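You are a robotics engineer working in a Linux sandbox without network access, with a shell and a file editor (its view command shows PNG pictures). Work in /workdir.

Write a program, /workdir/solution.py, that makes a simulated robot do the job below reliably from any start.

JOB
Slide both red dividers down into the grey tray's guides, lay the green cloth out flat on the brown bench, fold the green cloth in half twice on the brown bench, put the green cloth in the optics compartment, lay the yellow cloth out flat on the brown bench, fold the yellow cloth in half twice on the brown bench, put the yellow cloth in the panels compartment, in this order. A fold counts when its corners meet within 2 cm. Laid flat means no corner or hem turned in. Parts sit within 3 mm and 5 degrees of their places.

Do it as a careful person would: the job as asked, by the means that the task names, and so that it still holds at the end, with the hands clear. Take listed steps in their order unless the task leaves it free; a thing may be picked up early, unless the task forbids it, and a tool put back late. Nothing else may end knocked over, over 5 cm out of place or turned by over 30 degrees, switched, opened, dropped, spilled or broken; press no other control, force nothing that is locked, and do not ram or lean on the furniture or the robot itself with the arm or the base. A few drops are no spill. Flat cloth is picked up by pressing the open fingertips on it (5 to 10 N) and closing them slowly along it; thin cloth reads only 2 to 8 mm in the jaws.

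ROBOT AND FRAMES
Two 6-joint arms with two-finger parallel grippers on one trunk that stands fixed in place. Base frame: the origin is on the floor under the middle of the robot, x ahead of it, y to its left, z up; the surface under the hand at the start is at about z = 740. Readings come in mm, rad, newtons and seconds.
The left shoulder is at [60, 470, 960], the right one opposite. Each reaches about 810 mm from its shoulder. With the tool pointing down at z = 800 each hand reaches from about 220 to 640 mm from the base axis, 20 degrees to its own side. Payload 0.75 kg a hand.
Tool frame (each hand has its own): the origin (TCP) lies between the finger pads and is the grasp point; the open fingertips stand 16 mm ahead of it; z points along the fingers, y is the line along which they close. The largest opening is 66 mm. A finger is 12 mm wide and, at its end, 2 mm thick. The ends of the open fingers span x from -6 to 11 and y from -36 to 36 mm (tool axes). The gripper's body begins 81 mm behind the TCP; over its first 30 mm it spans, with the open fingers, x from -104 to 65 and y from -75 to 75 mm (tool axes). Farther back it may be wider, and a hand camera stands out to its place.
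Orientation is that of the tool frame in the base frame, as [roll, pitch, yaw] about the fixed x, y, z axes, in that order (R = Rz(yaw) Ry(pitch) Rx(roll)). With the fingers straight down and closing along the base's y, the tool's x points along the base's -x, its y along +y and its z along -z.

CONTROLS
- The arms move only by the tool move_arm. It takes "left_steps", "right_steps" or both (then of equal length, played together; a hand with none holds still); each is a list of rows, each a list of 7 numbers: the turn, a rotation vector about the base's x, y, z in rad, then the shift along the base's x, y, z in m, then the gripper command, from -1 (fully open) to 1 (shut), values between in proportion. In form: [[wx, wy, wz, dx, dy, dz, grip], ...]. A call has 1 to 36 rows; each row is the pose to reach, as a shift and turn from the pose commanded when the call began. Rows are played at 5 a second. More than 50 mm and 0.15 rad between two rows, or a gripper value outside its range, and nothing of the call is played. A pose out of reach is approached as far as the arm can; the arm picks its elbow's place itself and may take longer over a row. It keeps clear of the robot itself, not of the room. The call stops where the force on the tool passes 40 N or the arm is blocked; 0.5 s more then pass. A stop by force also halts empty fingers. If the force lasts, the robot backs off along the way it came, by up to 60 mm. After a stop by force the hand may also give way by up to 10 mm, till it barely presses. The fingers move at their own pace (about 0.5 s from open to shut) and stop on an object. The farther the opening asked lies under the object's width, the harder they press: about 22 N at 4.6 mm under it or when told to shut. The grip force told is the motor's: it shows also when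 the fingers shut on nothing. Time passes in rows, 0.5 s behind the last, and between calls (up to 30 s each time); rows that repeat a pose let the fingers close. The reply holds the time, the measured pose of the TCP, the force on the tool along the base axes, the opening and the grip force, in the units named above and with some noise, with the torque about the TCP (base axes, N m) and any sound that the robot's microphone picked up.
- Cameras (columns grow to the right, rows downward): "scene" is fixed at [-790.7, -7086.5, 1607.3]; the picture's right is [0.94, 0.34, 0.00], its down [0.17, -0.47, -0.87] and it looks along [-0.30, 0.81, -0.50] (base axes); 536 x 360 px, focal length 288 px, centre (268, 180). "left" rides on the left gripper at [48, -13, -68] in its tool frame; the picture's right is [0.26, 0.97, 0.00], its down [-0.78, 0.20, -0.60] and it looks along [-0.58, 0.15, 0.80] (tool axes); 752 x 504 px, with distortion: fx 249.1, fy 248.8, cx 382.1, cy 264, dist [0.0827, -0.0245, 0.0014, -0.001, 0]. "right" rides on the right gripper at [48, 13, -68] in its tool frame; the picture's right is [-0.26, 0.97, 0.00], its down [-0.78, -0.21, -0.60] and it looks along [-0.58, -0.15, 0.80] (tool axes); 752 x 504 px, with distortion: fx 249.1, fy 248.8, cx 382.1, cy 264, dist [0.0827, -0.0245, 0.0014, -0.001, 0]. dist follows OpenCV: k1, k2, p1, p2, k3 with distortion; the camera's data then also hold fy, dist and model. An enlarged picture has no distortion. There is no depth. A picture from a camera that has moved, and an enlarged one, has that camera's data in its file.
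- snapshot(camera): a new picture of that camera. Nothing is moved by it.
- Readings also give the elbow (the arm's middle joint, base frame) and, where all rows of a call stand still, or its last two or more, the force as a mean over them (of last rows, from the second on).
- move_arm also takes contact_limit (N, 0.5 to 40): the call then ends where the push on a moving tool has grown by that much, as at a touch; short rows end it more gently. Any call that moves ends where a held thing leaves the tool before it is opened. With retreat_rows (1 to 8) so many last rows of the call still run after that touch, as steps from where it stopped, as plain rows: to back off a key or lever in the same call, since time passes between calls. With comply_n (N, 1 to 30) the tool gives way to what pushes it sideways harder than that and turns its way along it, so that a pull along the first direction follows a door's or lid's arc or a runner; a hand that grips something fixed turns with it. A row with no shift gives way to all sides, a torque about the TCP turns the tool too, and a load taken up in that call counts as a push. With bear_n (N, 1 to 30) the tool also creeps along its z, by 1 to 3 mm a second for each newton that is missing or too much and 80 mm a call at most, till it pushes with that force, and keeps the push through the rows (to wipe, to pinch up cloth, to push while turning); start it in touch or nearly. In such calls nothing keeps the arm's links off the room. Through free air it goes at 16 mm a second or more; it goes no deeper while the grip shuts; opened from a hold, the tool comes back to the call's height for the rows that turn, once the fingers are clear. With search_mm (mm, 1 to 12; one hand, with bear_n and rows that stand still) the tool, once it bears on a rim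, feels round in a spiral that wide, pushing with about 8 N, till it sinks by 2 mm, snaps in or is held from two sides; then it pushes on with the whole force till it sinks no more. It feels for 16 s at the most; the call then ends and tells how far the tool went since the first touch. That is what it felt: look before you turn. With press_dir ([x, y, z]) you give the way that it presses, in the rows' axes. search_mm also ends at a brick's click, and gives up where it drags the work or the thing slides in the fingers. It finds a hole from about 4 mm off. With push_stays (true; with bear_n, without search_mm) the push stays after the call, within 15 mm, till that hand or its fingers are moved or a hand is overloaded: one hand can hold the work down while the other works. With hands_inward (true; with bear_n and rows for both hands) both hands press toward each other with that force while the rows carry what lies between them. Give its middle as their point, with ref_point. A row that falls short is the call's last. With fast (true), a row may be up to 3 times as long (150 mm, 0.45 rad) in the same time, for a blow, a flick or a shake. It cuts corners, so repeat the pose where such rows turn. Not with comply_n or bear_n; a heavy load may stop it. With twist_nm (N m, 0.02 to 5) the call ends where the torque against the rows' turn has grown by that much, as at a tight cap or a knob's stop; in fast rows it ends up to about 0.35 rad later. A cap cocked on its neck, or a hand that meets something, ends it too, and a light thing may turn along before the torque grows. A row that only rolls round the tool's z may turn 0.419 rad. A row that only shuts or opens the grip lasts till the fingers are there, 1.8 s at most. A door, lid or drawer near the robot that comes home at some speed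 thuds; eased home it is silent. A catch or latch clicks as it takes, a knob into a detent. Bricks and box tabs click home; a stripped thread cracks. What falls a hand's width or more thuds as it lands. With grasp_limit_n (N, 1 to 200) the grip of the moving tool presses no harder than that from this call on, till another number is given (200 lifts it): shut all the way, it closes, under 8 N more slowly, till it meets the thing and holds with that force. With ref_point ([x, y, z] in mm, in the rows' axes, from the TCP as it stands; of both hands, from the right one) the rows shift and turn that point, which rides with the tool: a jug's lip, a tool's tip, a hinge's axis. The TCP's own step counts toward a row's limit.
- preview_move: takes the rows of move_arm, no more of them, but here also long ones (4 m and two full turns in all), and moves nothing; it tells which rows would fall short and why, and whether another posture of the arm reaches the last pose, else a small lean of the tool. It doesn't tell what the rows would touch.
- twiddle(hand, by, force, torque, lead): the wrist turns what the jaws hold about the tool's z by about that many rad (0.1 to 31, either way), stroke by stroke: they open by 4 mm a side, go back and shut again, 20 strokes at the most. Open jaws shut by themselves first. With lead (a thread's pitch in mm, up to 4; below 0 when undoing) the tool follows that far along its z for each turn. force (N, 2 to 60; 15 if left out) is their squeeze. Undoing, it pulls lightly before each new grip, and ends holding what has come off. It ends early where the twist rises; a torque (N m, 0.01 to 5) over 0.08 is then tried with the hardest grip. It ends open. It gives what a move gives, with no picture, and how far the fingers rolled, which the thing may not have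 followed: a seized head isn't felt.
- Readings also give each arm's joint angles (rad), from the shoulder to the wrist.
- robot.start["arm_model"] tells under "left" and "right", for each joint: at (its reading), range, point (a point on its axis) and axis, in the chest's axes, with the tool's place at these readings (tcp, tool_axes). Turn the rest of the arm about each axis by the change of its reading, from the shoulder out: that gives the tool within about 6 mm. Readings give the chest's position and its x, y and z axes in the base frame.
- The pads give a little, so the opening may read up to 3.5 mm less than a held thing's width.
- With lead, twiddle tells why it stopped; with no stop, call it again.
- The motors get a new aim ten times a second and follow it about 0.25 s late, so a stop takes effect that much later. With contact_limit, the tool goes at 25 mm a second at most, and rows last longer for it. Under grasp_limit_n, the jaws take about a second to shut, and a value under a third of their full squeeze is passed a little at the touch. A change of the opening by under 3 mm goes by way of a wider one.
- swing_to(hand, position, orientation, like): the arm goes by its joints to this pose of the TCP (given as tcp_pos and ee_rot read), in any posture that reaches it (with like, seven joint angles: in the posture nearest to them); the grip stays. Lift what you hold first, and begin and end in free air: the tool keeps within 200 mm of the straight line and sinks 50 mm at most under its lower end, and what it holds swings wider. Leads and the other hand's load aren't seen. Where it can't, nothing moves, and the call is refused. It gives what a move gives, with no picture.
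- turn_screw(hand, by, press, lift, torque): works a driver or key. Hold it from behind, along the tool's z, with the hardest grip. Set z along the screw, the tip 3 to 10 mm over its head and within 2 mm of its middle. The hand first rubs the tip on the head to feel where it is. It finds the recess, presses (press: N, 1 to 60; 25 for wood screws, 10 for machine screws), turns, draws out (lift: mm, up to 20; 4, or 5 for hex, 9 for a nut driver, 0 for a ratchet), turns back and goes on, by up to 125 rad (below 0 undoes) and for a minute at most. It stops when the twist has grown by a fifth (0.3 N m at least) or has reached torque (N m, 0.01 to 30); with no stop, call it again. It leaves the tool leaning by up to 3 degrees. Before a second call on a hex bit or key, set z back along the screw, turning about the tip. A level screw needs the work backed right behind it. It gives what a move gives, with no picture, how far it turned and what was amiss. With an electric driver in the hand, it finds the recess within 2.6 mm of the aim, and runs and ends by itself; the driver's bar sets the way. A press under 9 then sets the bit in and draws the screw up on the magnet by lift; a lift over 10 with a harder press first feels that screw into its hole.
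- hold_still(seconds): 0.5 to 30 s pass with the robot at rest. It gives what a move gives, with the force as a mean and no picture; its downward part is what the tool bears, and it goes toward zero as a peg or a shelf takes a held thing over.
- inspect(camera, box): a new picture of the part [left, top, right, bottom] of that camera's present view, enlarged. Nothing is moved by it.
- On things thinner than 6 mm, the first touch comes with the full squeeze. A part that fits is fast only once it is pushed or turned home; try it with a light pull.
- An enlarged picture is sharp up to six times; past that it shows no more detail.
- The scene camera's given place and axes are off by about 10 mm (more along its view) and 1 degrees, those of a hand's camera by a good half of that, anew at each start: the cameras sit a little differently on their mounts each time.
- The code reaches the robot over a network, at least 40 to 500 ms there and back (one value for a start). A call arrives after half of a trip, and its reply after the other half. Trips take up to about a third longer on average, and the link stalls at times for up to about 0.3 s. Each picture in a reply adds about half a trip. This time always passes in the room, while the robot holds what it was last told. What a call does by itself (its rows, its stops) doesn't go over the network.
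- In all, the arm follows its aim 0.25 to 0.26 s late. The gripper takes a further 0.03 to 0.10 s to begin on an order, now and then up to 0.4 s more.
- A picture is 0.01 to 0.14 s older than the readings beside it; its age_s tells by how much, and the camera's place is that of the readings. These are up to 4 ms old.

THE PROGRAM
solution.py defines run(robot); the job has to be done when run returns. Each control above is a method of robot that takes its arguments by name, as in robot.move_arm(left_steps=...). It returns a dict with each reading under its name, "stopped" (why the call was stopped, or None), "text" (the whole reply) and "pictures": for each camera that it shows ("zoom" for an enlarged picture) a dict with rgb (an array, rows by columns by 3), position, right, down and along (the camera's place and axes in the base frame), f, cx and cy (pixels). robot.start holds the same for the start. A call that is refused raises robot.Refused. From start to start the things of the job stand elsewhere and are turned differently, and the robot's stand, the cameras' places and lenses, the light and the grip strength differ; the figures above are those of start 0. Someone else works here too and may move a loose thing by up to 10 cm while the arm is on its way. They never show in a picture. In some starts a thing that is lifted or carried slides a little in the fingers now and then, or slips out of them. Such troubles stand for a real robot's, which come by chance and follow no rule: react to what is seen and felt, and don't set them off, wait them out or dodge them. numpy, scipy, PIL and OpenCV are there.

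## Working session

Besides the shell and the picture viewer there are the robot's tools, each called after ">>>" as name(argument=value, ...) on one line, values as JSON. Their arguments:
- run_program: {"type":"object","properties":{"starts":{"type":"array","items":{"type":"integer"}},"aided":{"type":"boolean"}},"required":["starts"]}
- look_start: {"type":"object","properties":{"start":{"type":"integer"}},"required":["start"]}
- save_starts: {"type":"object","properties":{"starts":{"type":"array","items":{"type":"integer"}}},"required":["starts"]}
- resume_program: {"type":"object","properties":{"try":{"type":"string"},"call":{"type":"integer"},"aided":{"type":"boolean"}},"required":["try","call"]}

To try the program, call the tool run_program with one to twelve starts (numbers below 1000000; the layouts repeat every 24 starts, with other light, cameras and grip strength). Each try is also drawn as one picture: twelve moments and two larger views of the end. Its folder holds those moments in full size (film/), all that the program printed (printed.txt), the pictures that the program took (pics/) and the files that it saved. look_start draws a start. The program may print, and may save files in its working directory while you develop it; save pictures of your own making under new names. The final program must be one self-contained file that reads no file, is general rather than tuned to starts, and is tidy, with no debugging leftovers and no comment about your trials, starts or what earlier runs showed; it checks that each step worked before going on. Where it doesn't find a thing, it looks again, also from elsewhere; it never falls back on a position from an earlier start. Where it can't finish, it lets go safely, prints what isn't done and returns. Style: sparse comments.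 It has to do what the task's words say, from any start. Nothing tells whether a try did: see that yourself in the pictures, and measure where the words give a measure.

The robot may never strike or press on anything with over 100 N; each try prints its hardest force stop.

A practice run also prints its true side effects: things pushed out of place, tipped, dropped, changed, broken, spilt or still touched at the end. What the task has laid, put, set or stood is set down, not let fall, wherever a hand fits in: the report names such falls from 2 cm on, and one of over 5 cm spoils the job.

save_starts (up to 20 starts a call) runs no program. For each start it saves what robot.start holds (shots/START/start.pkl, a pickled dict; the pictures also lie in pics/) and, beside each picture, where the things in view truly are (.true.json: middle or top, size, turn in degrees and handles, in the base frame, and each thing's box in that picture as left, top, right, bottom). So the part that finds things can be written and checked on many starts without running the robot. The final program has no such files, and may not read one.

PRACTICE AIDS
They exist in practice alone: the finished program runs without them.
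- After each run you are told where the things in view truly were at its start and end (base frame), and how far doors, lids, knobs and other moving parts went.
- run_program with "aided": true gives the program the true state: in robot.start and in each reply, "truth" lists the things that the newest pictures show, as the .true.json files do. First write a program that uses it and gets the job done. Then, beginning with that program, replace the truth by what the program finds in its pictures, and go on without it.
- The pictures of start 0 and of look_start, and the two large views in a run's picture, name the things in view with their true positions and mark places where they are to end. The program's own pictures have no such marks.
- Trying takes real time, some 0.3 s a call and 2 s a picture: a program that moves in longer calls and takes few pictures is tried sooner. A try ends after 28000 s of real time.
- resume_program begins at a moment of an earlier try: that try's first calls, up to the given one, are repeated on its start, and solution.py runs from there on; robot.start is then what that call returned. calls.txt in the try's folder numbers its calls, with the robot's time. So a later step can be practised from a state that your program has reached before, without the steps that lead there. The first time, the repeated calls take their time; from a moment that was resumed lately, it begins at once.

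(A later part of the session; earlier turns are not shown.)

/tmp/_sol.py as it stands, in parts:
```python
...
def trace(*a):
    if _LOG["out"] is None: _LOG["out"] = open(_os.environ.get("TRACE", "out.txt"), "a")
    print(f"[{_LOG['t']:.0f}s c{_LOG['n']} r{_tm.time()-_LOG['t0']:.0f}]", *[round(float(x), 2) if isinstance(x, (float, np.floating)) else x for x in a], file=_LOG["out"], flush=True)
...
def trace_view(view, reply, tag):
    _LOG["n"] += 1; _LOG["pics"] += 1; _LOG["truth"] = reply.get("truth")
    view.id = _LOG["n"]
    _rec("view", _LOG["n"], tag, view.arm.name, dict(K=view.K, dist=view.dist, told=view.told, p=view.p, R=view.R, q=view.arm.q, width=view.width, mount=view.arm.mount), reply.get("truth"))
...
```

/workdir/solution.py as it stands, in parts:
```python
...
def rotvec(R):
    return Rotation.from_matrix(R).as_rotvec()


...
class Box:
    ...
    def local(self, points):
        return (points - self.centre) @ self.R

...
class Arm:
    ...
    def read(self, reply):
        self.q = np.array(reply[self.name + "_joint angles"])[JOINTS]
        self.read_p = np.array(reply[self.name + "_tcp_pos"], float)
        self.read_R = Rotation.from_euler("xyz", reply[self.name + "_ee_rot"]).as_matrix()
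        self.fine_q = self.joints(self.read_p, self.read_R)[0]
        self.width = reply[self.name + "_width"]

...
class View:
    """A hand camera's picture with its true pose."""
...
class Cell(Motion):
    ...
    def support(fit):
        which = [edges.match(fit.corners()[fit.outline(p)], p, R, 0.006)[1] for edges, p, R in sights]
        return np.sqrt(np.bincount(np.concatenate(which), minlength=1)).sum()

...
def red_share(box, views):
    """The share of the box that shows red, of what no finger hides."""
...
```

```bash
cd /workdir && sed -n 940,1420p solution.py
```

```text
            if arm.ease(tip, R) > 0.3:
                return tip, R
            if norm(eye[:2] - arm.shoulder[:2]) < 330:
                break
        return self.rest_pose(arm)

    def let_go(self):
        """Opens both hands where they are and draws them up and back."""
        for arm in self.arms:
            if arm.opening < 25:
                self.set_opening({arm: 28}, rows=2)
        self.go({arm: (*self.rest_pose(arm), MAX_OPENING) for arm in self.arms})

    def look_round(self):
        """Pictures of the whole working part of the bench."""
        views = []
        for x, y, z, yaw, lean in (SURVEY_POSES[i] for i in OVERVIEWS):
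            self.go({arm: survey_pose(arm, x, y, z, yaw, lean) + (MAX_OPENING,) for arm in self.arms}, rest=1)
            views += [self.snap(arm) for arm in self.arms]
        self.scene.track_tray(views, self.scene.sketch_tray(views))
        return views

    def look_into_tray(self):
        """Two pictures from over the tray's middle, facing either way across it."""
        arm, views = self.right, []
        for _ in range(3):
            for way in sorted((1, -1), key=lambda way: way * (arm.pose[1][:, 0] @ self.scene.tray.R[:, 1])):
                facing = way * self.scene.tray.R[:2, 1]
                tip = raised(self.scene.tray.centre[:2] - 50 * facing - 13 * across(facing), 150)
                R = arm.reaching(tip, heading(facing), lean=-0.15 * facing)
                if R is None:
                    raise Failure("the tray is out of reach")
                self.go({arm: (tip, R, MAX_OPENING)}, rest=1)
                views.append(self.snap(arm))
            if self.scene.track_tray(views[-2:]) < 15:
                break
        return views[-2:]

    def look_at_compartment(self, middle):
        arm = self.right
        self.go({arm: (*self.viewpoint(arm, raised(middle), height=300, back=60), MAX_OPENING)}, rest=1)
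        return self.snap(arm, ring(middle, 130))


GRIP_INSET = 48.0
GRIP_DEPTH = 22.0


def red_edges(view, others=()):
    """The outline of what is red, but for that of these other dividers."""
    image, masks = view.colours()[0], view.masks()
    points, normals = edge_points(masks["red"], image[..., 0] - 1.25 * image[..., 1], 2)
    outside = points + 4 * normals
    keep = ~sample(view.fingers(3) | masks["green"] | masks["yellow"], outside)
    edges = view.edges(points[keep], normals[keep])
    for box in others:
        edges = edges.without(box.corners()[box.outline(view.p)], view.p, view.R, 3.5 / norm(box.centre - view.p))
    return edges


def fit_in_slot(slot, views):
    """A divider in or on its guides. From above, an end that stands high shows farther out."""
    rises = np.arange(41)
    probes = slot.centre + np.array([[[[x, y, DIVIDER_HALF[2] + rise] for y in (-4, 0, 4)] for rise in rises]
                                     for x in DIVIDER_HALF[0] * vec(1, -1)]) @ slot.R.T
    red = np.all([(sample(view.masks()["red"] | view.fingers(3), pixels) | ~view.shows(pixels)).any(-1)
                  for view in views for pixels in [view.project(probes)]], axis=0)
    first, second = (red * rises).max(1)
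    guess = slot.moved(UP * (first + second) / 2, slot.R[:, 1] * (second - first) / (2 * DIVIDER_HALF[0]))
    return fit_box(guess, [(red_edges(view), view.p, view.R) for view in views], [1.5, 1.5, 10, 0.02, 0.08, 0.01],
                   (0.06, 0.03, 0.015, 0.008, 0.004))


def fit_held(box, pose, sights):
    """A divider in the fingers: where it was, unless a slid or turned one explains clearly more."""
    fits = [(1.12, fit_box(box, sights, [1.5, 0.5, 1.2, 0.02, 0.015, 0.008], (0.02, 0.01, 0.005))[0])]
    for angle in (0, 0.12, -0.12, 0.3, -0.3):
        turn = pose[1][:, 1] * angle
        guess = box.moved((rot(turn) - np.eye(3)) @ (box.centre - pose[0] + 10 * pose[1][:, 2]), turn)
        fits.append((1, fit_box(guess, sights, [8, 0.3, 6, 0.01, 0.12, 0.005],
                                (0.12, 0.06, 0.03, 0.015, 0.008, 0.004))[0]))

    def support(fit):
        which = [edges.match(fit.corners()[fit.outline(p)], p, R, 0.006)[1] for edges, p, R in sights]
        return np.sqrt(np.bincount(np.concatenate(which), minlength=1)).sum()

    return max(fits, key=lambda fit: fit[0] * support(fit[1]))[1]


def red_share(box, views):
    """The share of the box that shows red, of what no finger hides."""
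    inner = np.array([[x, y, z] for x in np.linspace(-0.93, 0.93, 15) for y in (-0.4, 0.4) for z in (-0.7, 0, 0.7)])
    red = seen = 0
    for view in views:
        pixels = view.project(box.centre + (inner * box.half) @ box.R.T)
        masks = view.masks()
        clear = view.shows(pixels) & ~sample(view.fingers(3) | masks["green"] | masks["yellow"], pixels)
        red, seen = red + sample(masks["red"], pixels)[clear].sum(), seen + clear.sum()
    return red / max(seen, 20)


def stands(box):
    return abs(box.R[2, 2]) > 0.94


def find_dividers(views, bench):
    """The dividers that the views show, standing or lying, as boxes."""
    plan = Plan(bench.centre, np.ptp(bench.corners(), axis=0)[:2] / 2, 3)
    heights = (8, 22, 38, 55)
    red, seen = np.zeros((2, len(heights)) + plan.xy.shape[:2])
    for view in views:
        masks = view.masks()
        clear = ~(view.fingers(3) | masks["green"] | masks["yellow"])
        for i, height in enumerate(heights):
            laid = plan.lookup(view, height)
            red[i] += laid(masks["red"])
            seen[i] += laid(clear)
    filled = (red >= 0.7 * seen) & (red >= 1)
    sights = [(red_edges(view), view.p, view.R) for view in views]
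    standing, flat = np.eye(3), rot(vec(np.pi / 2, 0, 0))
    found = []
    for cases, least in (([(filled[:3].all(0), standing, 22)], 0.88),
                         ([(filled[0], flat, 7), (filled[1], flat, 24), (filled[2], flat, 40),
                           (filled[1:3].all(0), standing, 30), (filled[2:].all(0), standing, 52)], 0.7)):
        boxes = [fit_box(guess, sights, [15, 6, 6, 0.3, 0.1, 0.1], (0.06, 0.03, 0.015, 0.008, 0.005))[0]
                 for footprint, *pose in cases for guess in divider_guesses(plan, footprint, *pose)]
        boxes = [box for box in boxes if red_share(box, views) > 0.8]
        while boxes and len(found) < 2:
            support, share, box = max(((*explained(box, sights), box) for box in boxes),
                                      key=lambda fit: fit[0] * fit[1] ** 2)
            boxes.remove(box)
            if support > 40 and share > least and all(norm(other.centre - box.centre) > 25 for other in found):
                found.append(box)
                sights = [(edges.without(box.corners()[box.outline(p)], p, R, 0.012), p, R) for edges, p, R in sights]
        if len(found) == 2:
            break
    return found


def divider_guesses(plan, footprint, posture, height):
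    for blob in blobs(footprint, 60)[:3]:
        xy = plan.xy[blob]
        for _ in range(2):
            if len(xy) >= 60:
                centre, yaw, reach = longest_strip(xy, 2 * np.abs(posture[1]) @ DIVIDER_HALF)
                for along in (reach[0] + DIVIDER_HALF[0], reach[1] - DIVIDER_HALF[0]):
                    guess = Box(raised(centre + direction(yaw) * along, height), rot_z(yaw) @ posture, DIVIDER_HALF)
                    yield guess
                xy = xy[guess.clearance(xy) > 8]


def explained(box, sights):
    """How many edge points lie right on a box's outline, and their share of those round it."""
    counts = [sum(len(edges.match(box.corners()[box.outline(p)], p, R, tolerance)[0]) for edges, p, R in sights)
              for tolerance in (0.005, 0.04)]
    return counts[0], counts[0] / max(counts[1], 1)


def longest_strip(xy, width):
    """The middle, heading and ends of the strip of this width that holds most of the points."""
    best = (0,)
    for yaw in np.arange(0, np.pi, 0.03):
        side = np.sort(xy @ across(direction(yaw)))
        counts = np.searchsorted(side, side + width) - np.arange(len(side))
        if counts.max() > best[0]:
            best = counts.max(), yaw, side[counts.argmax()] + width / 2
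    _, yaw, side = best
    inside = xy[np.abs(xy @ across(direction(yaw)) - side) <= width / 2 + 0.1]
    along = (inside - inside.mean(0)) @ direction(yaw)
    return inside.mean(0), yaw, (along.min(), along.max())


def cloth_near(views, points, radius=14):
    """Whether most views that show the surroundings of one of these points show cloth there."""
    ring = points[:, None, :2] + radius * direction(np.arange(8) * np.pi / 4)
    cloth = seen = 0
    for view in views:
        pixels, masks = view.project(raised(ring, 6)), view.masks()
        shown = [sample(mask, pixels) & view.shows(pixels)
                 for mask in (masks["green"] | masks["yellow"], masks["wood"])]
        cloth, seen = cloth + shown[0], seen + (shown[0] | shown[1])
    return bool((cloth > 0.75 * seen).any())


CARRY_HEIGHT = 57.0
GUIDE_HEIGHT = 29.0
ROUNDS = 8
# Steps into the guides: shift along, and place and depth of the leading lower edge; roll.
ENTRY = [(0, -4, 5, 0.27), (3.5, -4, 5.5, 0.27), (-3.5, -3.5, 6, 0.27), (0, -2, 6.5, 0.27), (0, 3.5, 9, 0.27),
         (0, 2, 13, 0.1), (0, 0, 16, 0)]
# Where to aim, try after try: along the slot, and across it toward the robot.
AIMS = [(0, 0), (0, 3.5), (3, 1.5), (-3, 1.5), (0, -2.5), (5.5, 0), (-5.5, 0)]


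def in_hand(box, pose):
    return Box((box.centre - pose[0]) @ pose[1], pose[1].T @ box.R, box.half)


def in_world(held, pose):
    return Box(pose[0] + pose[1] @ held.centre, pose[1] @ held.R, held.half)


def hand_for(held, box):
    """The hand's pose that puts the held thing where this box is."""
    R = box.R @ held.R.T
    return box.centre - R @ held.centre, R


def upright(xy, yaw, foot=0.0):
    return Box(raised(xy, foot + DIVIDER_HALF[2]), rot_z(yaw), DIVIDER_HALF)


def ends(box):
    return box.centre + np.outer([1, -1], box.R[:, 0]) * DIVIDER_HALF[0]


def gap_to(box, other):
    return min(norm(ends(box) - ends(other)).max(), norm(ends(box) - ends(other)[::-1]).max())


def in_guides(box, slot, height=2.5, play=8.0):
    """Whether a divider stands in this slot with neither end more than this above its seat."""
    along, aside, above = slot.local(ends(box)).T
    return stands(box) and abs(along).max() < DIVIDER_HALF[0] + 4.5 and abs(aside).max() < play and above.max() < height


class DividerWork:
    def __init__(self, cell, views):
        self.cell, self.held = cell, None
        self.take_stock(views)

    def slot(self, side):
        tray = self.cell.scene.tray
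        return upright(tray.centre + side * SLOT_OFFSET * tray.R[:, 0], heading(tray.R[:, 1]), TRAY_FLOOR - BENCH_Z)

    def take_stock(self, views):
        self.views = views
        found = find_dividers(views, self.cell.scene.bench)
        self.loose = [box for box in found if self.cell.scene.tray.clearance(box.centre) > 0]
        self.empty = [1, -1]
        if len(self.loose) < 2:
            self.check_tray()

    def check_tray(self):
        """Looks into the tray from two sides and presses down what stands high in its guides."""
        cell, arm = self.cell, self.cell.right
        for attempt in range(3):
            views = cell.look_into_tray()
            fitted = {side: fit_in_slot(self.slot(side), views) for side in (1, -1)}
            fitted = {side: box for side, (box, support) in fitted.items() if support.sum() > 40
                      and red_share(box, views) > 0.65 and in_guides(box, self.slot(side), GUIDE_HEIGHT + 7)}
            high = [box for side, box in fitted.items() if not in_guides(box, self.slot(side))]
            nearly = [box for side, box in fitted.items() if box in high and in_guides(box, self.slot(side), 9, 4.5)]
            if not nearly or attempt == 2:
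                break
            for box in nearly:
                self.press_down(arm, box)
        self.empty = [side for side in (1, -1) if side not in fitted or not in_guides(fitted[side], self.slot(side))]
        self.loose = [box for box in self.loose if cell.scene.tray.clearance(box.centre) > 0] + high
        if len(self.loose) < len(self.empty):
            self.loose += [box for box in find_dividers(views, cell.scene.bench)
                           if cell.scene.tray.clearance(box.centre) <= 0
                           and all(norm(box.centre - other.centre) > 15 for other in fitted.values())]

    def press_down(self, arm, box):
        cell = self.cell
        spot = box.centre + (max(ends(box), key=lambda end: end[2]) - box.centre) * 0.7 + UP * DIVIDER_HALF[2]
        R = tool_rotation(arm.bearing(spot) + wrap(heading(box.R[:, 1]) - arm.bearing(spot), np.pi))
        cell.go({arm: (spot + 12 * UP, R, 0)}, rest=1)
        cell.settle({arm: (spot + 8 * UP, R)})
        cell.move({arm: [(raised(spot, TRAY_FLOOR - BENCH_Z + 2 * DIVIDER_HALF[2] - 12), R)]}, step=4, rest=1)
        cell.move({arm: [(spot + 30 * UP, R)]}, step=15)

    def run(self):
        for _ in range(ROUNDS):
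            try:
                if self.empty:
                    self.advance()
                    if not self.empty:
                        self.check_tray()
                if not self.empty:
                    return
            except Failure:
                self.recover()
        raise Failure("the dividers aren't both in their guides")

    def recover(self):
        for arm in self.cell.arms:
            if self.held and arm.opening == 0 and arm.width > 7:
                box = in_world(self.held, arm.pose)
                above_guides = box.corners()[:, 2].min() > TRAY_FLOOR + GUIDE_HEIGHT + 5
                if above_guides or self.cell.scene.tray.clearance(box.centre) > 0:
                    self.cell.move({arm: [(raised(arm.tip, CARRY_HEIGHT + 25), arm.pose[1])]}, step=12)
                    with suppress(Failure):
                        self.set_aside(arm)
        self.held = None
        self.cell.let_go()
        self.take_stock(self.cell.look_round())

    def advance(self):
        """Puts one divider in, or brings it to where the right hand can take it."""
        cell = self.cell
        options = [(grip[0] + 1.5 * (arm is cell.left), arm, box) for arm in cell.arms for box in self.loose
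                   if stands(box) for grip in [self.grip(arm, box)] if grip]
        if not options:
            raise Failure("no divider can be taken")
        _, arm, box = min(options, key=lambda option: option[0])
        self.pick(arm, box)
        if arm is cell.right:
            self.insert(arm, self.empty[0])
        else:
            self.set_aside(arm)

    def grip(self, arm, box):
        """Cost, tip and orientation of the plainest way to take a standing divider, or None."""
        axis, options = unit(box.R[:2, 0]), []
        others = [other for other in self.loose if other is not box]
        if self.cell.scene.tray.clearance(box.centre) > -20:
            others.append(self.cell.scene.tray)
        for way in (axis, -axis):
            for inset in (GRIP_INSET, 32, 68, 88, 18):
                tip = box.centre - np.r_[way, 0] * (DIVIDER_HALF[0] - inset) + UP * (DIVIDER_HALF[2] - GRIP_DEPTH)
                fingers = tip[:2] + np.outer([-18, 18], across(way))
                room = min([other.clearance(fingers).min() for other in others] + [30])
                cost = abs(inset - GRIP_INSET) / 80 + max(0, 20 - room) / 8 + 2 * cloth_near(self.views, fingers)
                options += [(cost + abs(along) + 2 * abs(aside) + 8 * aside ** 2, tip, heading(way),
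                             along * way + aside * across(way))
                            for along in np.arange(-4, 5) * 0.15 for aside in np.arange(-5, 6) * 0.1]
        for cost, tip, yaw, lean in sorted(options, key=lambda option: option[0]):
            R = tool_rotation(yaw, lean)
            if arm.ease(tip + 70 * UP, R) > 0 and min(arm.ease(tip + h * UP, R, exact=True) for h in (0, 70)) > 0.2:
                return cost, tip, R
        return None

    def others(self):
        return self.loose + [self.slot(side) for side in (1, -1) if side not in self.empty]

    def refit(self, box, view, spread):
        found, support = fit_box(box, [(red_edges(view, self.others()), view.p, view.R)], spread,
                                 (0.12, 0.06, 0.03, 0.015, 0.008, 0.004))
        share = red_share(found, [view])
        if support.sum() < 30 or share < 0.45:
            raise Failure("the divider isn't where it should be")
        return found

    def pick(self, arm, box):
        cell = self.cell
        self.loose.remove(box)
        for _ in range(3):
            grip = self.grip(arm, box)
            if grip is None:
                raise Failure("the divider is out of reach")
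            _, tip, R = grip
            cell.park(cell.other(arm))
            cell.go({arm: (tip + 50 * UP, R, 44)}, rest=1)
            before, box = box, self.refit(box, cell.snap(arm), [10, 10, 1.5, 0.01, 0.02, 0.1])
            if gap_to(before, box) < 8:
                break
        aside = box.R[:, 1] @ R[:, 2]
        tip = box.centre + box.R[:, :2] @ [box.local(tip)[0], 10 * aside] + UP * (DIVIDER_HALF[2] - GRIP_DEPTH)
        if not cell.move({arm: [(tip + 30 * UP, R, 34 + 20 * abs(aside)), (tip, R)]}, step=12, rest=1):
            raise Failure("the fingers met something over the divider")
        cell.set_opening({arm: 0}, rows=3)
        if not 7 < arm.width < 16:
            raise Failure("the fingers missed the divider")
        held = in_hand(box, arm.pose)
        side, along = vec(0, np.sign(held.R[1, 1]), 0), unit(held.R[:, 0] * [1, 0, 1])
        self.held = Box(held.centre * [1, 0, 1], np.stack([along, side, np.cross(along, side)], 1), DIVIDER_HALF)
        lift = max(CARRY_HEIGHT + BENCH_Z - box.corners()[:, 2].min(), 20)
        cell.move({arm: [(tip + lift * UP, R)]}, step=14, rest=1)
        if self.check_hold(arm).corners()[:, 2].min() < BENCH_Z + 20:
            raise Failure("the divider didn't come up")

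    def carry(self, arm, boxes, **options):
        return self.cell.move({arm: [hand_for(self.held, box) for box in boxes]}, rest=1, **options)

    def carry_over(self, arm, box):
        """Carries the divider to this place, rising where it would dip as the hand turns."""
        poses = arm.between(arm.pose, hand_for(self.held, box), np.linspace(0, 1, 7)[1:])
        lows = [in_world(self.held, pose).corners()[:, 2].min() for pose in poses]
        self.cell.move({arm: [(tip + UP * max(lows[-1] - low, 0), R) for (tip, R), low in zip(poses, lows)]},
                       step=28, rest=1)

    def check_hold(self, arm, view=None):
        """Measures how the divider sits in the fingers, and gives its place."""
        if arm.width < 7:
            raise Failure("the divider slipped out")
        view = view or self.cell.snap(arm)
        seen = fit_held(in_world(self.held, arm.pose), arm.pose, [(red_edges(view, self.others()), view.p, view.R)])
        if red_share(seen, [view]) < 0.45:
            raise Failure("the divider has turned in the fingers")
        self.held = in_hand(seen, arm.pose)
        return seen

    def half_turn(self, arm, place):
        """No turn or a half turn of the place, whichever the hand takes better."""
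        def merit(turn):
            tip, R = hand_for(self.held, place.moved(UP * CARRY_HEIGHT, turn))
            return 6 * min(arm.ease(tip, R), 0.6) - abs(arm.joints(tip - R @ TIP, R)[0][5] - arm.q[5]) / 2

        return max((0 * UP, np.pi * UP), key=merit)

    def insert(self, arm, side):
        """Tries the aims in turn. A slanted grip is less exact and gives up soon, to take the divider anew."""
        cell, aims = self.cell, AIMS[:2 if abs(self.held.R[2, 0]) > 0.35 else None]
        turn = self.half_turn(arm, self.slot(side))
        for _ in range(len(aims) + 2):
            if not aims:
                break
            self.carry_over(arm, self.slot(side).moved(UP * (CARRY_HEIGHT - 4), turn))
            view = cell.snap(arm)
            self.check_hold(arm, view)
            if cell.scene.track_tray([view]) < 10:
                if self.enter(arm, self.slot(side).moved(0, turn), *aims.pop(0)):
                    self.release(arm)
                    return self.empty.remove(side)
                cell.move({arm: [(raised(arm.tip, CARRY_HEIGHT + 20), arm.pose[1])]}, step=10)
        raise Failure("the divider doesn't go into its guides")

    def enter(self, arm, slot, *aim):
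        """Dips one lower edge into the guides, slides it up to their ribs, rights the divider and lets it down."""
        inward = np.sign((arm.shoulder - slot.centre) @ slot.R[:, 1])
        slot, edge = slot.moved(slot.R[:, :2] @ (aim * vec(1, inward))), DIVIDER_HALF * [0, inward, -1]

        def place(along, aside, depth, roll):
            R = slot.R @ rot(vec(-inward * roll, 0, 0))
            return Box(slot.centre + slot.R @ (edge + [along, inward * aside, GUIDE_HEIGHT - depth]) - R @ edge,
                       R, slot.half)

        over = place(0, ENTRY[0][1], -6, ENTRY[0][3])
        self.carry(arm, [over.moved(8 * UP), over], step=10, turn=0.08)
        self.cell.settle({arm: hand_for(self.held, over)}, within=1.3, tries=2)
        free = self.carry(arm, [place(*step) for step in ENTRY], step=3.5, turn=0.05)
        here = in_world(self.held, arm.pose)
        if not (free and arm.width > 7 and in_guides(here, slot, GUIDE_HEIGHT - 9, 4)):
            return False
        self.carry(arm, [upright(here.centre, heading(here.R[:, 0]), TRAY_FLOOR - BENCH_Z - 2)], step=5)
        return in_guides(in_world(self.held, arm.pose), slot, 4)

    def release(self, arm):
        self.cell.set_opening({arm: 28}, rows=2)
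        self.cell.move({arm: [(arm.tip + 35 * UP, arm.pose[1]), (arm.tip + 75 * UP, arm.pose[1], 50)]}, step=18, rest=1)
        self.held = None

    def set_aside(self, arm):
        """Stands the held divider on a free place that both hands reach."""
        cell, options = self.cell, []
        for x in range(300, 561, 20):
            for y in range(-120, 121, 20):
                for yaw in np.arange(-3, 3) * np.pi / 3 + np.pi / 2:
                    points = vec(x, y) + np.outer(np.linspace(-90, 90, 7), direction(yaw))
                    room = min([other.clearance(points).min() for other in self.loose + [cell.scene.tray]]
                               + [-cell.scene.bench.clearance(points).max(), 45])
                    far = norm(points[2:5] - cell.right.shoulder[:2]).min()
                    options.append((max(far, 560) - 6 * room + 20 * abs(np.cos(yaw)), yaw, points))
        for _, yaw, points in sorted(options, key=lambda option: option[0]):
            place = upright(points[3], yaw)
            if min(arm.ease(*hand_for(self.held, place.moved(UP * h))) for h in (0, CARRY_HEIGHT)) > 0.3 \
                    and not cloth_near(self.views, points):
                break
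        else:
            raise Failure("there is no place for the divider")
        self.carry_over(arm, place.moved(UP * CARRY_HEIGHT))
        self.check_hold(arm)
        self.carry(arm, [place.moved(UP * 10)], step=15)
        self.carry(arm, [place.moved(-UP * 2)], step=4)
        self.release(arm)
        self.loose.append(self.refit(place, cell.snap(arm), [3, 3, 4, 0.03, 0.05, 0.03]))


CLOTH_SIDE = 262.0


class Tip:
    """A point that stands out of a silhouette."""

    def __init__(self, index, xy, outward, angle):
        self.index, self.xy, self.outward, self.angle, self.held = index, xy, outward, angle, False
        # Where a fold crosses a hem the outline is blunt; a corner is square or sharper.
        self.trust = 0.5 * np.clip((2.2 - angle) / 0.55, 0.1, 1)
```

```bash
cd /workdir && grep -n "view = View(reply" -A3 src/p4_cell.py; grep -n "share = red_share(found" -A4 src/p6_insert.py; grep -n "self.scene = Scene(self.arms" -B2 -A12 src/p4_cell.py
```

```text
37:        view = View(reply["pictures"]["zoom" if box else arm.name], arm)
38-        trace_view(view, reply, "zoom" if box else "snap")  #dbg
39-        return view
40-
160:        share = red_share(found, [view])
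161-        trace("refit", box.local(found.centre), np.degrees(rotvec(box.R.T @ found.R)), support, share)  #dbg
162-        trace_box(view, box, found)  #dbg
163-        if support.sum() < 30 or share < 0.45:
164-            raise Failure("the divider isn't where it should be")
47-                views += [self.snap(arm) for arm in self.arms]
48-            try:
49:                self.scene = Scene(self.arms, views)
50-            except Failure as failure:
51-                print(failure)
52-                continue
53-            if self.scene.misfit < 0.0015 and self.scene.support > 0.6:
54-                views = [view for i, view in enumerate(views[-2 * len(SURVEY_POSES):]) if i // 2 in OVERVIEWS]
55-                for view in views:
56-                    view.place()
57-                return views
58-        raise Failure("the bench and the tray couldn't be measured")
59-
60-    def rest_pose(self, arm):
61-        tip = vec(330, 330 * arm.side, BENCH_Z + 240)
```

```bash
cd /workdir && python - <<'E'
def sub(p,a,b):
    s=open(p).read(); assert s.count(a)==1,(p,a,s.count(a)); open(p,'w').write(s.replace(a,b))
sub('src/p4_cell.py','''        view = View(reply["pictures"]["zoom" if box else arm.name], arm)
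        trace_view(view, reply, "zoom" if box else "snap")  #dbg
        return view
''','''        view = View(reply["pictures"]["zoom" if box else arm.name], arm); trace_view(view, reply, "zoom" if box else "snap"); return view  #dbg
        return View(reply["pictures"]["zoom" if box else arm.name], arm)
''')
sub('src/p4_cell.py','''            except Failure as failure:
                print(failure)
                continue
''','''            except Failure:
                continue
''')
sub('src/p6_insert.py','''        share = red_share(found, [view])
        trace("refit", box.local(found.centre), np.degrees(rotvec(box.R.T @ found.R)), support, share)  #dbg
''','''        trace("refit", box.local(found.centre), np.degrees(rotvec(box.R.T @ found.R)), support, red_share(found, [view]))  #dbg
''')
sub('src/p6_insert.py','if support.sum() < 30 or share < 0.45:','if support.sum() < 30 or red_share(found, [view]) < 0.45:')
E
rm -rf dev/src_108; cp -r src dev/src_108; python dev/build.py --final && cp solution.py dev/final_108.py && python -c "
import solution; print(solution.run)"; grep -c "trace" solution.py
```

```text
built 2361 lines
<function run at 0x7fec07c3cfe0>
0
```

>>> run_program(starts=[97,100,102,104,106,108,111,113,115,116,117,119], aided=false)

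```text
start 97: the program ran to its end; ended at 1415 s after 624 calls; force stops 0; side effects: none; picture: runs/108_start97/film.png
truly, at the start (base frame, mm): divider middle [394.0, -157.0, 762.0], turned 166.0 degrees; divider middle [550.0, -75.0, 762.0], turned -170.0 degrees; green cloth middle [341.0, 162.0, 758.0], its own corners [[331.0, 151.0, 740.0], [301.0, 97.0, 749.0], [329.0, 117.0, 776.0], [384.0, 235.0, 741.0]], 27% lying open; brown bench top [585.0, -100.0, 740.0], turned -90.0 degrees; optics compartment top [365.0, -410.0, 744.0], turned -90.0 degrees; yellow cloth middle [532.0, 215.0, 762.0], its own corners [[502.0, 321.0, 741.0], [490.0, 219.0, 741.0], [473.0, 172.0, 741.0], [595.0, 140.0, 743.0]], 23% lying open; panels compartment top [589.0, -410.0, 744.0], turned -90.0 degrees; cloth tray middle [477.0, -410.0, 757.0], turned -90.0 degrees
truly, at the end (base frame, mm): divider middle [497.0, -411.0, 766.0], turned 90.0 degrees; divider middle [455.0, -411.0, 766.0], turned 90.0 degrees; green cloth middle [357.0, -421.0, 749.0], its own corners [[289.0, -372.0, 753.0], [285.0, -371.0, 747.0], [287.0, -366.0, 746.0], [287.0, -367.0, 747.0]], 24% lying open; brown bench top [585.0, -100.0, 740.0], turned -90.0 degrees; optics compartment top [364.0, -410.0, 744.0], turned -90.0 degrees; yellow cloth middle [571.0, -418.0, 749.0], its own corners [[515.0, -357.0, 745.0], [512.0, -348.0, 749.0], [515.0, -349.0, 757.0], [509.0, -358.0, 745.0]], 25% lying open; panels compartment top [588.0, -410.0, 744.0], turned -90.0 degrees; cloth tray middle [476.0, -410.0, 757.0], turned -90.0 degrees

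start 100: the program ran to its end; ended at 344 s after 179 calls; force stops 0; side effects: none; picture: runs/108_start100/film.png
truly, at the start (base frame, mm): divider middle [348.0, -4.0, 762.0], turned 78.0 degrees; divider middle [535.0, -49.0, 762.0], turned 160.0 degrees; green cloth middle [342.0, 351.0, 758.0], its own corners [[341.0, 342.0, 740.0], [301.0, 293.0, 761.0], [333.0, 328.0, 807.0], [436.0, 407.0, 741.0]], 26% lying open; brown bench top [585.0, 0.0, 740.0], turned -90.0 degrees; optics compartment top [365.0, -310.0, 744.0], turned -90.0 degrees; yellow cloth middle [586.0, 267.0, 756.0], its own corners [[526.0, 355.0, 746.0], [574.0, 286.0, 740.0], [597.0, 140.0, 741.0], [635.0, 279.0, 750.0]], 22% lying open; panels compartment top [589.0, -310.0, 744.0], turned -90.0 degrees; cloth tray middle [477.0, -310.0, 757.0], turned -90.0 degrees
truly, at the end (base frame, mm): divider middle [332.0, -6.0, 746.0], turned 82.0 degrees; divider middle [498.0, -311.0, 766.0], turned 90.0 degrees; green cloth middle [342.0, 351.0, 758.0], its own corners [[341.0, 342.0, 740.0], [301.0, 293.0, 761.0], [333.0, 328.0, 807.0], [436.0, 407.0, 741.0]], 26% lying open; brown bench top [585.0, 0.0, 740.0], turned -90.0 degrees; optics compartment top [365.0, -310.0, 744.0], turned -90.0 degrees; yellow cloth middle [586.0, 267.0, 756.0], its own corners [[526.0, 355.0, 746.0], [574.0, 286.0, 740.0], [597.0, 140.0, 741.0], [635.0, 279.0, 750.0]], 22% lying open; panels compartment top [589.0, -310.0, 744.0], turned -90.0 degrees; cloth tray middle [477.0, -310.0, 757.0], turned -90.0 degrees
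Not done: both dividers into their guides, the green cloth into OPTICS, the yellow cloth into PANELS (the dividers aren't both in their guides).

start 102: the program ran to its end; ended at 2377 s after 1059 calls; force stops 0; side effects: none; picture: runs/108_start102/film.png
truly, at the start (base frame, mm): divider middle [454.0, 35.0, 762.0], turned -102.0 degrees; divider middle [299.0, 126.0, 762.0], turned 86.0 degrees; green cloth middle [361.0, 424.0, 758.0], its own corners [[374.0, 422.0, 741.0], [329.0, 354.0, 743.0], [379.0, 318.0, 761.0], [425.0, 490.0, 741.0]], 28% lying open; brown bench top [585.0, 100.0, 740.0], turned -90.0 degrees; optics compartment top [365.0, -210.0, 744.0], turned -90.0 degrees; yellow cloth middle [552.0, 292.0, 758.0], its own corners [[485.0, 382.0, 741.0], [518.0, 290.0, 741.0], [532.0, 211.0, 741.0], [653.0, 243.0, 744.0]], 25% lying open; panels compartment top [589.0, -210.0, 744.0], turned -90.0 degrees; cloth tray middle [477.0, -210.0, 757.0], turned -90.0 degrees
truly, at the end (base frame, mm): divider middle [454.0, -210.0, 766.0], turned -90.0 degrees; divider middle [495.0, -211.0, 766.0], turned 90.0 degrees; green cloth middle [359.0, -217.0, 750.0], its own corners [[293.0, -162.0, 750.0], [294.0, -161.0, 746.0], [295.0, -159.0, 745.0], [292.0, -161.0, 745.0]], 23% lying open; brown bench top [585.0, 100.0, 740.0], turned -90.0 degrees; optics compartment top [363.0, -211.0, 744.0], turned -90.0 degrees; yellow cloth middle [586.0, -211.0, 749.0], its own corners [[541.0, -134.0, 750.0], [542.0, -138.0, 751.0], [543.0, -139.0, 758.0], [539.0, -136.0, 745.0]], 24% lying open; panels compartment top [587.0, -210.0, 744.0], turned -90.0 degrees; cloth tray middle [475.0, -211.0, 757.0], turned -90.0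 degrees

start 104: the program ran to its end; ended at 4509 s after 1958 calls; force stops 1, the hardest at 40 N; side effects: none; picture: runs/108_start104/film.png
truly, at the start (base frame, mm): divider middle [566.0, -98.0, 762.0], turned 116.0 degrees; divider middle [397.0, -89.0, 762.0], turned 47.0 degrees; green cloth middle [339.0, 274.0, 756.0], its own corners [[373.0, 272.0, 741.0], [335.0, 201.0, 741.0], [380.0, 177.0, 769.0], [364.0, 393.0, 742.0]], 31% lying open; brown bench top [585.0, -100.0, 740.0], turned -90.0 degrees; optics compartment top [365.0, -410.0, 744.0], turned -90.0 degrees; yellow cloth middle [578.0, 181.0, 762.0], its own corners [[502.0, 255.0, 741.0], [535.0, 179.0, 741.0], [552.0, 112.0, 741.0], [656.0, 100.0, 743.0]], 23% lying open; panels compartment top [589.0, -410.0, 744.0], turned -90.0 degrees; cloth tray middle [477.0, -410.0, 757.0], turned -90.0 degrees
truly, at the end (base frame, mm): divider middle [456.0, -411.0, 766.0], turned 90.0 degrees; divider middle [498.0, -411.0, 766.0], turned 90.0 degrees; green cloth middle [362.0, -421.0, 749.0], its own corners [[294.0, -374.0, 752.0], [288.0, -369.0, 745.0], [292.0, -369.0, 746.0], [296.0, -367.0, 754.0]], 25% lying open; brown bench top [585.0, -100.0, 740.0], turned -90.0 degrees; optics compartment top [365.0, -410.0, 744.0], turned -90.0 degrees; yellow cloth middle [419.0, 3.0, 741.0], its own corners [[291.0, -134.0, 741.0], [553.0, -117.0, 741.0], [539.0, 138.0, 741.0], [300.0, 114.0, 740.0]], 99% lying open; cloth tray middle [477.0, -410.0, 757.0], turned -90.0 degrees
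Not done: the yellow cloth into PANELS (the yellow cloth doesn't come to lie as it should).

start 106: the program ran to its end; ended at 1696 s after 774 calls; force stops 0; side effects: none; picture: runs/108_start106/film.png
truly, at the start (base frame, mm): divider middle [347.0, -170.0, 762.0], turned -118.0 degrees; divider middle [599.0, -83.0, 762.0], turned -105.0 degrees; green cloth middle [356.0, 179.0, 759.0], its own corners [[356.0, 177.0, 740.0], [310.0, 121.0, 764.0], [369.0, 67.0, 741.0], [412.0, 248.0, 741.0]], 28% lying open; brown bench top [585.0, -100.0, 740.0], turned -90.0 degrees; optics compartment top [365.0, -410.0, 744.0], turned -90.0 degrees; yellow cloth middle [566.0, 184.0, 760.0], its own corners [[491.0, 263.0, 741.0], [554.0, 187.0, 741.0], [578.0, 98.0, 741.0], [605.0, 94.0, 783.0]], 19% lying open; panels compartment top [589.0, -410.0, 744.0], turned -90.0 degrees; cloth tray middle [477.0, -410.0, 757.0], turned -90.0 degrees
truly, at the end (base frame, mm): divider middle [496.0, -410.0, 766.0], turned -90.0 degrees; divider middle [455.0, -410.0, 766.0], turned -90.0 degrees; green cloth middle [352.0, -411.0, 748.0], its own corners [[292.0, -346.0, 749.0], [289.0, -349.0, 746.0], [288.0, -346.0, 745.0], [289.0, -353.0, 749.0]], 25% lying open; brown bench top [585.0, -100.0, 740.0], turned -90.0 degrees; optics compartment top [364.0, -410.0, 744.0], turned -90.0 degrees; yellow cloth middle [585.0, -410.0, 749.0], its own corners [[549.0, -343.0, 749.0], [535.0, -333.0, 745.0], [537.0, -333.0, 746.0], [556.0, -360.0, 746.0]], 25% lying open; panels compartment top [588.0, -410.0, 744.0], turned -90.0 degrees; cloth tray middle [476.0, -410.0, 757.0], turned -90.0 degrees

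start 108: the program ran to its end; ended at 2967 s after 1443 calls; force stops 0; side effects: none; picture: runs/108_start108/film.png
truly, at the start (base frame, mm): divider middle [387.0, 73.0, 762.0], turned -81.0 degrees; divider middle [535.0, -1.0, 762.0], turned -42.0 degrees; green cloth middle [315.0, 253.0, 753.0], its own corners [[338.0, 246.0, 741.0], [279.0, 180.0, 754.0], [306.0, 153.0, 745.0], [390.0, 354.0, 743.0]], 33% lying open; brown bench top [585.0, 0.0, 740.0], turned -90.0 degrees; optics compartment top [365.0, -310.0, 744.0], turned -90.0 degrees; yellow cloth middle [563.0, 255.0, 760.0], its own corners [[509.0, 357.0, 741.0], [535.0, 262.0, 740.0], [546.0, 169.0, 741.0], [670.0, 231.0, 742.0]], 26% lying open; panels compartment top [589.0, -310.0, 744.0], turned -90.0 degrees; cloth tray middle [477.0, -310.0, 757.0], turned -90.0 degrees
truly, at the end (base frame, mm): divider middle [497.0, -310.0, 766.0], turned -90.0 degrees; divider middle [455.0, -310.0, 766.0], turned -90.0 degrees; green cloth middle [351.0, -321.0, 749.0], its own corners [[280.0, -266.0, 751.0], [283.0, -269.0, 750.0], [282.0, -267.0, 745.0], [283.0, -278.0, 755.0]], 25% lying open; brown bench top [585.0, 0.0, 740.0], turned -90.0 degrees; optics compartment top [364.0, -310.0, 744.0], turned -90.0 degrees; yellow cloth middle [591.0, -316.0, 748.0], its own corners [[544.0, -243.0, 746.0], [546.0, -241.0, 746.0], [546.0, -248.0, 753.0], [541.0, -240.0, 745.0]], 25% lying open; panels compartment top [588.0, -310.0, 744.0], turned -90.0 degrees; cloth tray middle [476.0, -310.0, 757.0], turned -90.0 degrees

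start 111: the program ran to its end; ended at 4548 s after 2103 calls; force stops 0; side effects: none; picture: runs/108_start111/film.png
truly, at the start (base frame, mm): divider middle [376.0, -197.0, 762.0], turned 106.0 degrees; divider middle [522.0, -126.0, 762.0], turned 94.0 degrees; green cloth middle [362.0, 270.0, 757.0], its own corners [[383.0, 257.0, 741.0], [322.0, 200.0, 752.0], [363.0, 274.0, 782.0], [444.0, 361.0, 741.0]], 28% lying open; brown bench top [585.0, -100.0, 740.0], turned -90.0 degrees; optics compartment top [365.0, -410.0, 744.0], turned -90.0 degrees; yellow cloth middle [535.0, 161.0, 761.0], its own corners [[483.0, 258.0, 741.0], [517.0, 169.0, 753.0], [538.0, 81.0, 741.0], [571.0, 79.0, 747.0]], 20% lying open; panels compartment top [589.0, -410.0, 744.0], turned -90.0 degrees; cloth tray middle [477.0, -410.0, 757.0], turned -90.0 degrees
truly, at the end (base frame, mm): divider middle [455.0, -410.0, 766.0], turned 90.0 degrees; divider middle [497.0, -410.0, 766.0], turned 90.0 degrees; green cloth middle [355.0, -413.0, 747.0], its own corners [[283.0, -368.0, 748.0], [284.0, -362.0, 747.0], [287.0, -361.0, 746.0], [285.0, -361.0, 745.0]], 25% lying open; brown bench top [585.0, -100.0, 740.0], turned -90.0 degrees; optics compartment top [364.0, -410.0, 744.0], turned -90.0 degrees; yellow cloth middle [481.0, -16.0, 745.0], its own corners [[333.0, -28.0, 750.0], [478.0, -158.0, 741.0], [453.0, 44.0, 741.0], [488.0, 130.0, 741.0]], 63% lying open; panels compartment top [588.0, -410.0, 744.0], turned -90.0 degrees; cloth tray middle [476.0, -410.0, 757.0], turned -90.0 degrees
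Not done: the yellow cloth into PANELS (the yellow cloth doesn't come to lie as it should).

start 113: the program ran to its end; ended at 4526 s after 2213 calls; force stops 0; side effects: none; picture: runs/108_start113/film.png
truly, at the start (base frame, mm): divider middle [563.0, -49.0, 762.0], turned -82.0 degrees; divider middle [382.0, -78.0, 762.0], turned 40.0 degrees; green cloth middle [322.0, 355.0, 758.0], its own corners [[325.0, 336.0, 740.0], [301.0, 270.0, 752.0], [398.0, 268.0, 777.0], [358.0, 456.0, 741.0]], 32% lying open; optics compartment top [365.0, -310.0, 744.0], turned -90.0 degrees; yellow cloth middle [532.0, 239.0, 753.0], its own corners [[502.0, 381.0, 741.0], [489.0, 249.0, 740.0], [481.0, 164.0, 741.0], [657.0, 241.0, 746.0]], 42% lying open
truly, at the end (base frame, mm): divider middle [455.0, -311.0, 766.0], turned -90.0 degrees; divider middle [497.0, -312.0, 766.0], turned 90.0 degrees; green cloth middle [357.0, -312.0, 749.0], its own corners [[300.0, -248.0, 745.0], [302.0, -247.0, 754.0], [294.0, -252.0, 752.0], [294.0, -257.0, 753.0]], 26% lying open; brown bench top [585.0, 0.0, 740.0], turned -90.0 degrees; optics compartment top [364.0, -312.0, 744.0], turned -90.0 degrees; yellow cloth middle [340.0, 113.0, 744.0], its own corners [[287.0, 239.0, 760.0], [279.0, -13.0, 745.0], [277.0, -19.0, 746.0], [282.0, 245.0, 746.0]], 47% lying open; panels compartment top [588.0, -311.0, 744.0], turned -90.0 degrees; cloth tray middle [476.0, -311.0, 757.0], turned -90.0 degrees
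Not done: the yellow cloth into PANELS (the yellow cloth doesn't come to lie as it should).

start 115: the program ran to its end; ended at 981 s after 452 calls; force stops 0; side effects: none; picture: runs/108_start115/film.png
truly, at the start (base frame, mm): divider middle [475.0, -174.0, 762.0], turned -23.0 degrees; divider middle [373.0, -23.0, 762.0], turned 60.0 degrees; green cloth middle [385.0, 292.0, 757.0], its own corners [[375.0, 290.0, 740.0], [326.0, 236.0, 766.0], [356.0, 185.0, 747.0], [471.0, 359.0, 743.0]], 31% lying open; brown bench top [635.0, -50.0, 740.0], turned -90.0 degrees; optics compartment top [415.0, -360.0, 744.0], turned -90.0 degrees; yellow cloth middle [642.0, 160.0, 756.0], its own corners [[576.0, 252.0, 744.0], [625.0, 180.0, 741.0], [629.0, 80.0, 741.0], [701.0, 85.0, 741.0]], 21% lying open; panels compartment top [639.0, -360.0, 744.0], turned -90.0 degrees; cloth tray middle [527.0, -360.0, 757.0], turned -90.0 degrees
truly, at the end (base frame, mm): divider middle [548.0, -359.0, 766.0], turned -90.0 degrees; divider middle [506.0, -360.0, 766.0], turned 90.0 degrees; green cloth middle [396.0, -373.0, 749.0], its own corners [[338.0, -312.0, 762.0], [330.0, -328.0, 763.0], [332.0, -323.0, 760.0], [333.0, -313.0, 753.0]], 26% lying open; brown bench top [635.0, -50.0, 740.0], turned -90.0 degrees; optics compartment top [414.0, -360.0, 744.0], turned -90.0 degrees; yellow cloth middle [648.0, -370.0, 748.0], its own corners [[595.0, -297.0, 748.0], [597.0, -295.0, 748.0], [605.0, -294.0, 749.0], [602.0, -307.0, 754.0]], 26% lying open; panels compartment top [638.0, -360.0, 744.0], turned -90.0 degrees; cloth tray middle [526.0, -360.0, 757.0], turned -90.0 degrees

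start 116: the program ran to its end; ended at 1247 s after 611 calls; force stops 1, the hardest at 40 N; side effects: none; picture: runs/108_start116/film.png
truly, at the start (base frame, mm): divider middle [320.0, -43.0, 762.0], turned 57.0 degrees; divider middle [483.0, -47.0, 762.0], turned 32.0 degrees; green cloth middle [314.0, 303.0, 763.0], its own corners [[325.0, 302.0, 740.0], [305.0, 223.0, 755.0], [395.0, 222.0, 769.0], [340.0, 379.0, 741.0]], 24% lying open; optics compartment top [365.0, -310.0, 744.0], turned -90.0 degrees; yellow cloth middle [578.0, 301.0, 757.0], its own corners [[524.0, 368.0, 753.0], [548.0, 296.0, 741.0], [555.0, 217.0, 741.0], [659.0, 269.0, 753.0]], 21% lying open; panels compartment top [589.0, -310.0, 744.0], turned -90.0 degrees; cloth tray middle [477.0, -310.0, 757.0], turned -90.0 degrees
truly, at the end (base frame, mm): divider middle [497.0, -309.0, 766.0], turned 90.0 degrees; divider middle [455.0, -309.0, 766.0], turned 90.0 degrees; green cloth middle [363.0, -312.0, 748.0], its own corners [[303.0, -254.0, 749.0], [299.0, -248.0, 749.0], [301.0, -254.0, 748.0], [297.0, -253.0, 745.0]], 26% lying open; brown bench top [585.0, 0.0, 740.0], turned -90.0 degrees; optics compartment top [364.0, -310.0, 744.0], turned -90.0 degrees; yellow cloth middle [593.0, -317.0, 747.0], its own corners [[548.0, -244.0, 748.0], [542.0, -247.0, 748.0], [540.0, -243.0, 748.0], [544.0, -252.0, 752.0]], 26% lying open; panels compartment top [588.0, -310.0, 744.0], turned -90.0 degrees; cloth tray middle [476.0, -310.0, 757.0], turned -90.0 degrees

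start 117: the program ran to its end; ended at 1021 s after 404 calls; force stops 0; side effects: none; picture: runs/108_start117/film.png
truly, at the start (base frame, mm): divider middle [529.0, -5.0, 762.0], turned 92.0 degrees; green cloth middle [343.0, 358.0, 754.0], its own corners [[381.0, 342.0, 740.0], [335.0, 280.0, 744.0], [417.0, 269.0, 763.0], [367.0, 463.0, 741.0]], 34% lying open; optics compartment top [365.0, -310.0, 744.0], turned -90.0 degrees; yellow cloth middle [591.0, 220.0, 761.0], its own corners [[614.0, 351.0, 741.0], [550.0, 228.0, 740.0], [565.0, 141.0, 741.0], [553.0, 241.0, 773.0]], 24% lying open; panels compartment top [589.0, -310.0, 744.0], turned -90.0 degrees
truly, at the end (base frame, mm): divider middle [455.0, -311.0, 766.0], turned 90.0 degrees; divider middle [497.0, -311.0, 766.0], turned -90.0 degrees; green cloth middle [369.0, -312.0, 749.0], its own corners [[311.0, -250.0, 747.0], [312.0, -246.0, 746.0], [310.0, -244.0, 745.0], [307.0, -246.0, 745.0]], 26% lying open; brown bench top [585.0, 0.0, 740.0], turned -90.0 degrees; optics compartment top [364.0, -310.0, 744.0], turned -90.0 degrees; yellow cloth middle [591.0, -308.0, 748.0], its own corners [[554.0, -227.0, 752.0], [552.0, -231.0, 745.0], [552.0, -240.0, 746.0], [550.0, -226.0, 746.0]], 26% lying open; panels compartment top [588.0, -311.0, 744.0], turned -90.0 degrees; cloth tray middle [476.0, -311.0, 757.0], turned -90.0 degrees

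start 119: the program ran to its end; ended at 4505 s after 2031 calls; force stops 0; side effects: none; picture: runs/108_start119/film.png
truly, at the start (base frame, mm): divider middle [314.0, -75.0, 762.0], turned -117.0 degrees; divider middle [531.0, -10.0, 762.0], turned 110.0 degrees; green cloth middle [318.0, 238.0, 754.0], its own corners [[338.0, 228.0, 741.0], [257.0, 179.0, 756.0], [302.0, 130.0, 765.0], [405.0, 303.0, 741.0]], 32% lying open; brown bench top [585.0, 0.0, 740.0], turned -90.0 degrees; optics compartment top [365.0, -310.0, 744.0], turned -90.0 degrees; yellow cloth middle [557.0, 282.0, 755.0], its own corners [[534.0, 388.0, 741.0], [507.0, 327.0, 741.0], [512.0, 196.0, 741.0], [612.0, 183.0, 744.0]], 27% lying open; panels compartment top [589.0, -310.0, 744.0], turned -90.0 degrees
truly, at the end (base frame, mm): divider middle [496.0, -309.0, 766.0], turned -90.0 degrees; divider middle [453.0, -309.0, 766.0], turned 90.0 degrees; green cloth middle [355.0, -314.0, 748.0], its own corners [[290.0, -250.0, 745.0], [289.0, -253.0, 744.0], [292.0, -259.0, 751.0], [291.0, -253.0, 747.0]], 25% lying open; brown bench top [585.0, 0.0, 740.0], turned -90.0 degrees; optics compartment top [362.0, -309.0, 744.0], turned -90.0 degrees; yellow cloth middle [329.0, 120.0, 743.0], its own corners [[264.0, 247.0, 741.0], [277.0, -1.0, 749.0], [273.0, -9.0, 749.0], [270.0, 241.0, 753.0]], 48% lying open; panels compartment top [586.0, -310.0, 744.0], turned -90.0 degrees; cloth tray middle [474.0, -310.0, 757.0], turned -90.0 degrees
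Not done: the yellow cloth into PANELS (the yellow cloth doesn't come to lie as it should).
```

>>> save_starts(starts=[100,104,106,111,113,119])

```text
shots/100: start.pkl, pics/000_scene.true.json, pics/000_right.true.json, pics/000_left.true.json
shots/104: start.pkl, pics/000_scene.true.json, pics/000_right.true.json, pics/000_left.true.json
shots/106: start.pkl, pics/000_scene.true.json, pics/000_right.true.json, pics/000_left.true.json
shots/111: start.pkl, pics/000_scene.true.json, pics/000_right.true.json, pics/000_left.true.json
shots/113: start.pkl, pics/000_scene.true.json, pics/000_right.true.json, pics/000_left.true.json
shots/119: start.pkl, pics/000_scene.true.json, pics/000_right.true.json, pics/000_left.true.json
```

```bash
cd /workdir; d=runs/108_start113; ls $d; ls $d/pics | wc -l; ls $d/pics | sed -n '1,12p;600,610p'; cat $d/pics/$(ls $d/pics | grep json | sed -n 300p); echo; sed -n '1,6p;1500,1520p' $d/calls.txt; for s in 100 104 106 111 119; do ls runs/108_start$s/pics/*.png | wc -l; done; cat dev/mont.py
```

```text
calls.txt
film
film.png
pics
printed.txt
solution.py
842
000_left.json
000_left.png
000_right.json
000_right.png
000_scene.json
000_scene.png
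002_left.json
002_left.png
003_right.json
003_right.png
006_left.json
006_left.png
302_zoom.png
318_zoom.json
318_zoom.png
319_zoom.json
319_zoom.png
321_left.json
321_left.png
322_right.json
322_right.png
339_zoom.json
339_zoom.png
{"position": [266.4, -185.4, 1172.4], "right": [-0.648, 0.7427, 0.1692], "down": [0.5959, 0.3561, 0.7197], "along": [0.4743, 0.5672, -0.6733], "f": 450.9, "cx": 398.8, "cy": 454.1, "age_s": 0.024}
1 3.4 s move_arm
2 3.5 s snapshot
3 3.7 s snapshot
4 6.8 s move_arm
5 6.9 s snapshot
6 7.0 s snapshot
1500 3050.2 s move_arm
1501 3051.6 s move_arm
1502 3052.6 s move_arm
1503 3053.8 s move_arm
1504 3054.8 s move_arm
1505 3055.9 s move_arm
1506 3057.3 s move_arm
1507 3065.7 s move_arm
1508 3067.1 s move_arm
1509 3070.8 s move_arm
1510 3071.8 s move_arm
1511 3072.6 s move_arm
1512 3078.9 s move_arm
1513 3080.4 s move_arm
1514 3082.8 s move_arm
1515 3085.9 s move_arm
1516 3086.0 s inspect
1517 3086.2 s inspect
1518 3089.3 s move_arm
1519 3089.6 s snapshot
1520 3089.8 s snapshot
94
370
165
399
401
import sys,glob,cv2,numpy as np,os
def mont(files,out='/tmp/a.png',cols=3,w=600):
    ims=[]
    for f in files:
        im=cv2.imread(f); h=int(w*504/752)
        k=min(w/im.shape[1],h/im.shape[0]); im=cv2.resize(im,None,fx=k,fy=k,interpolation=cv2.INTER_AREA)
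        c=np.zeros((h,w,3),np.uint8); c[:min(h,im.shape[0]),:min(w,im.shape[1])]=im[:h,:w]
        cv2.putText(c,os.path.basename(f)[:-4],(4,16),0,0.5,(0,0,0),3); cv2.putText(c,os.path.basename(f)[:-4],(4,16),0,0.5,(255,255,255),1); ims.append(c)
    while len(ims)%cols: ims.append(np.zeros_like(ims[0]))
    cv2.imwrite(out,np.vstack([np.hstack(ims[i:i+cols]) for i in range(0,len(ims),cols)]))
if __name__=='__main__':
    cols=int(sys.argv[1]); w=int(sys.argv[2]); mont(sys.argv[3:],cols=cols,w=w)
```

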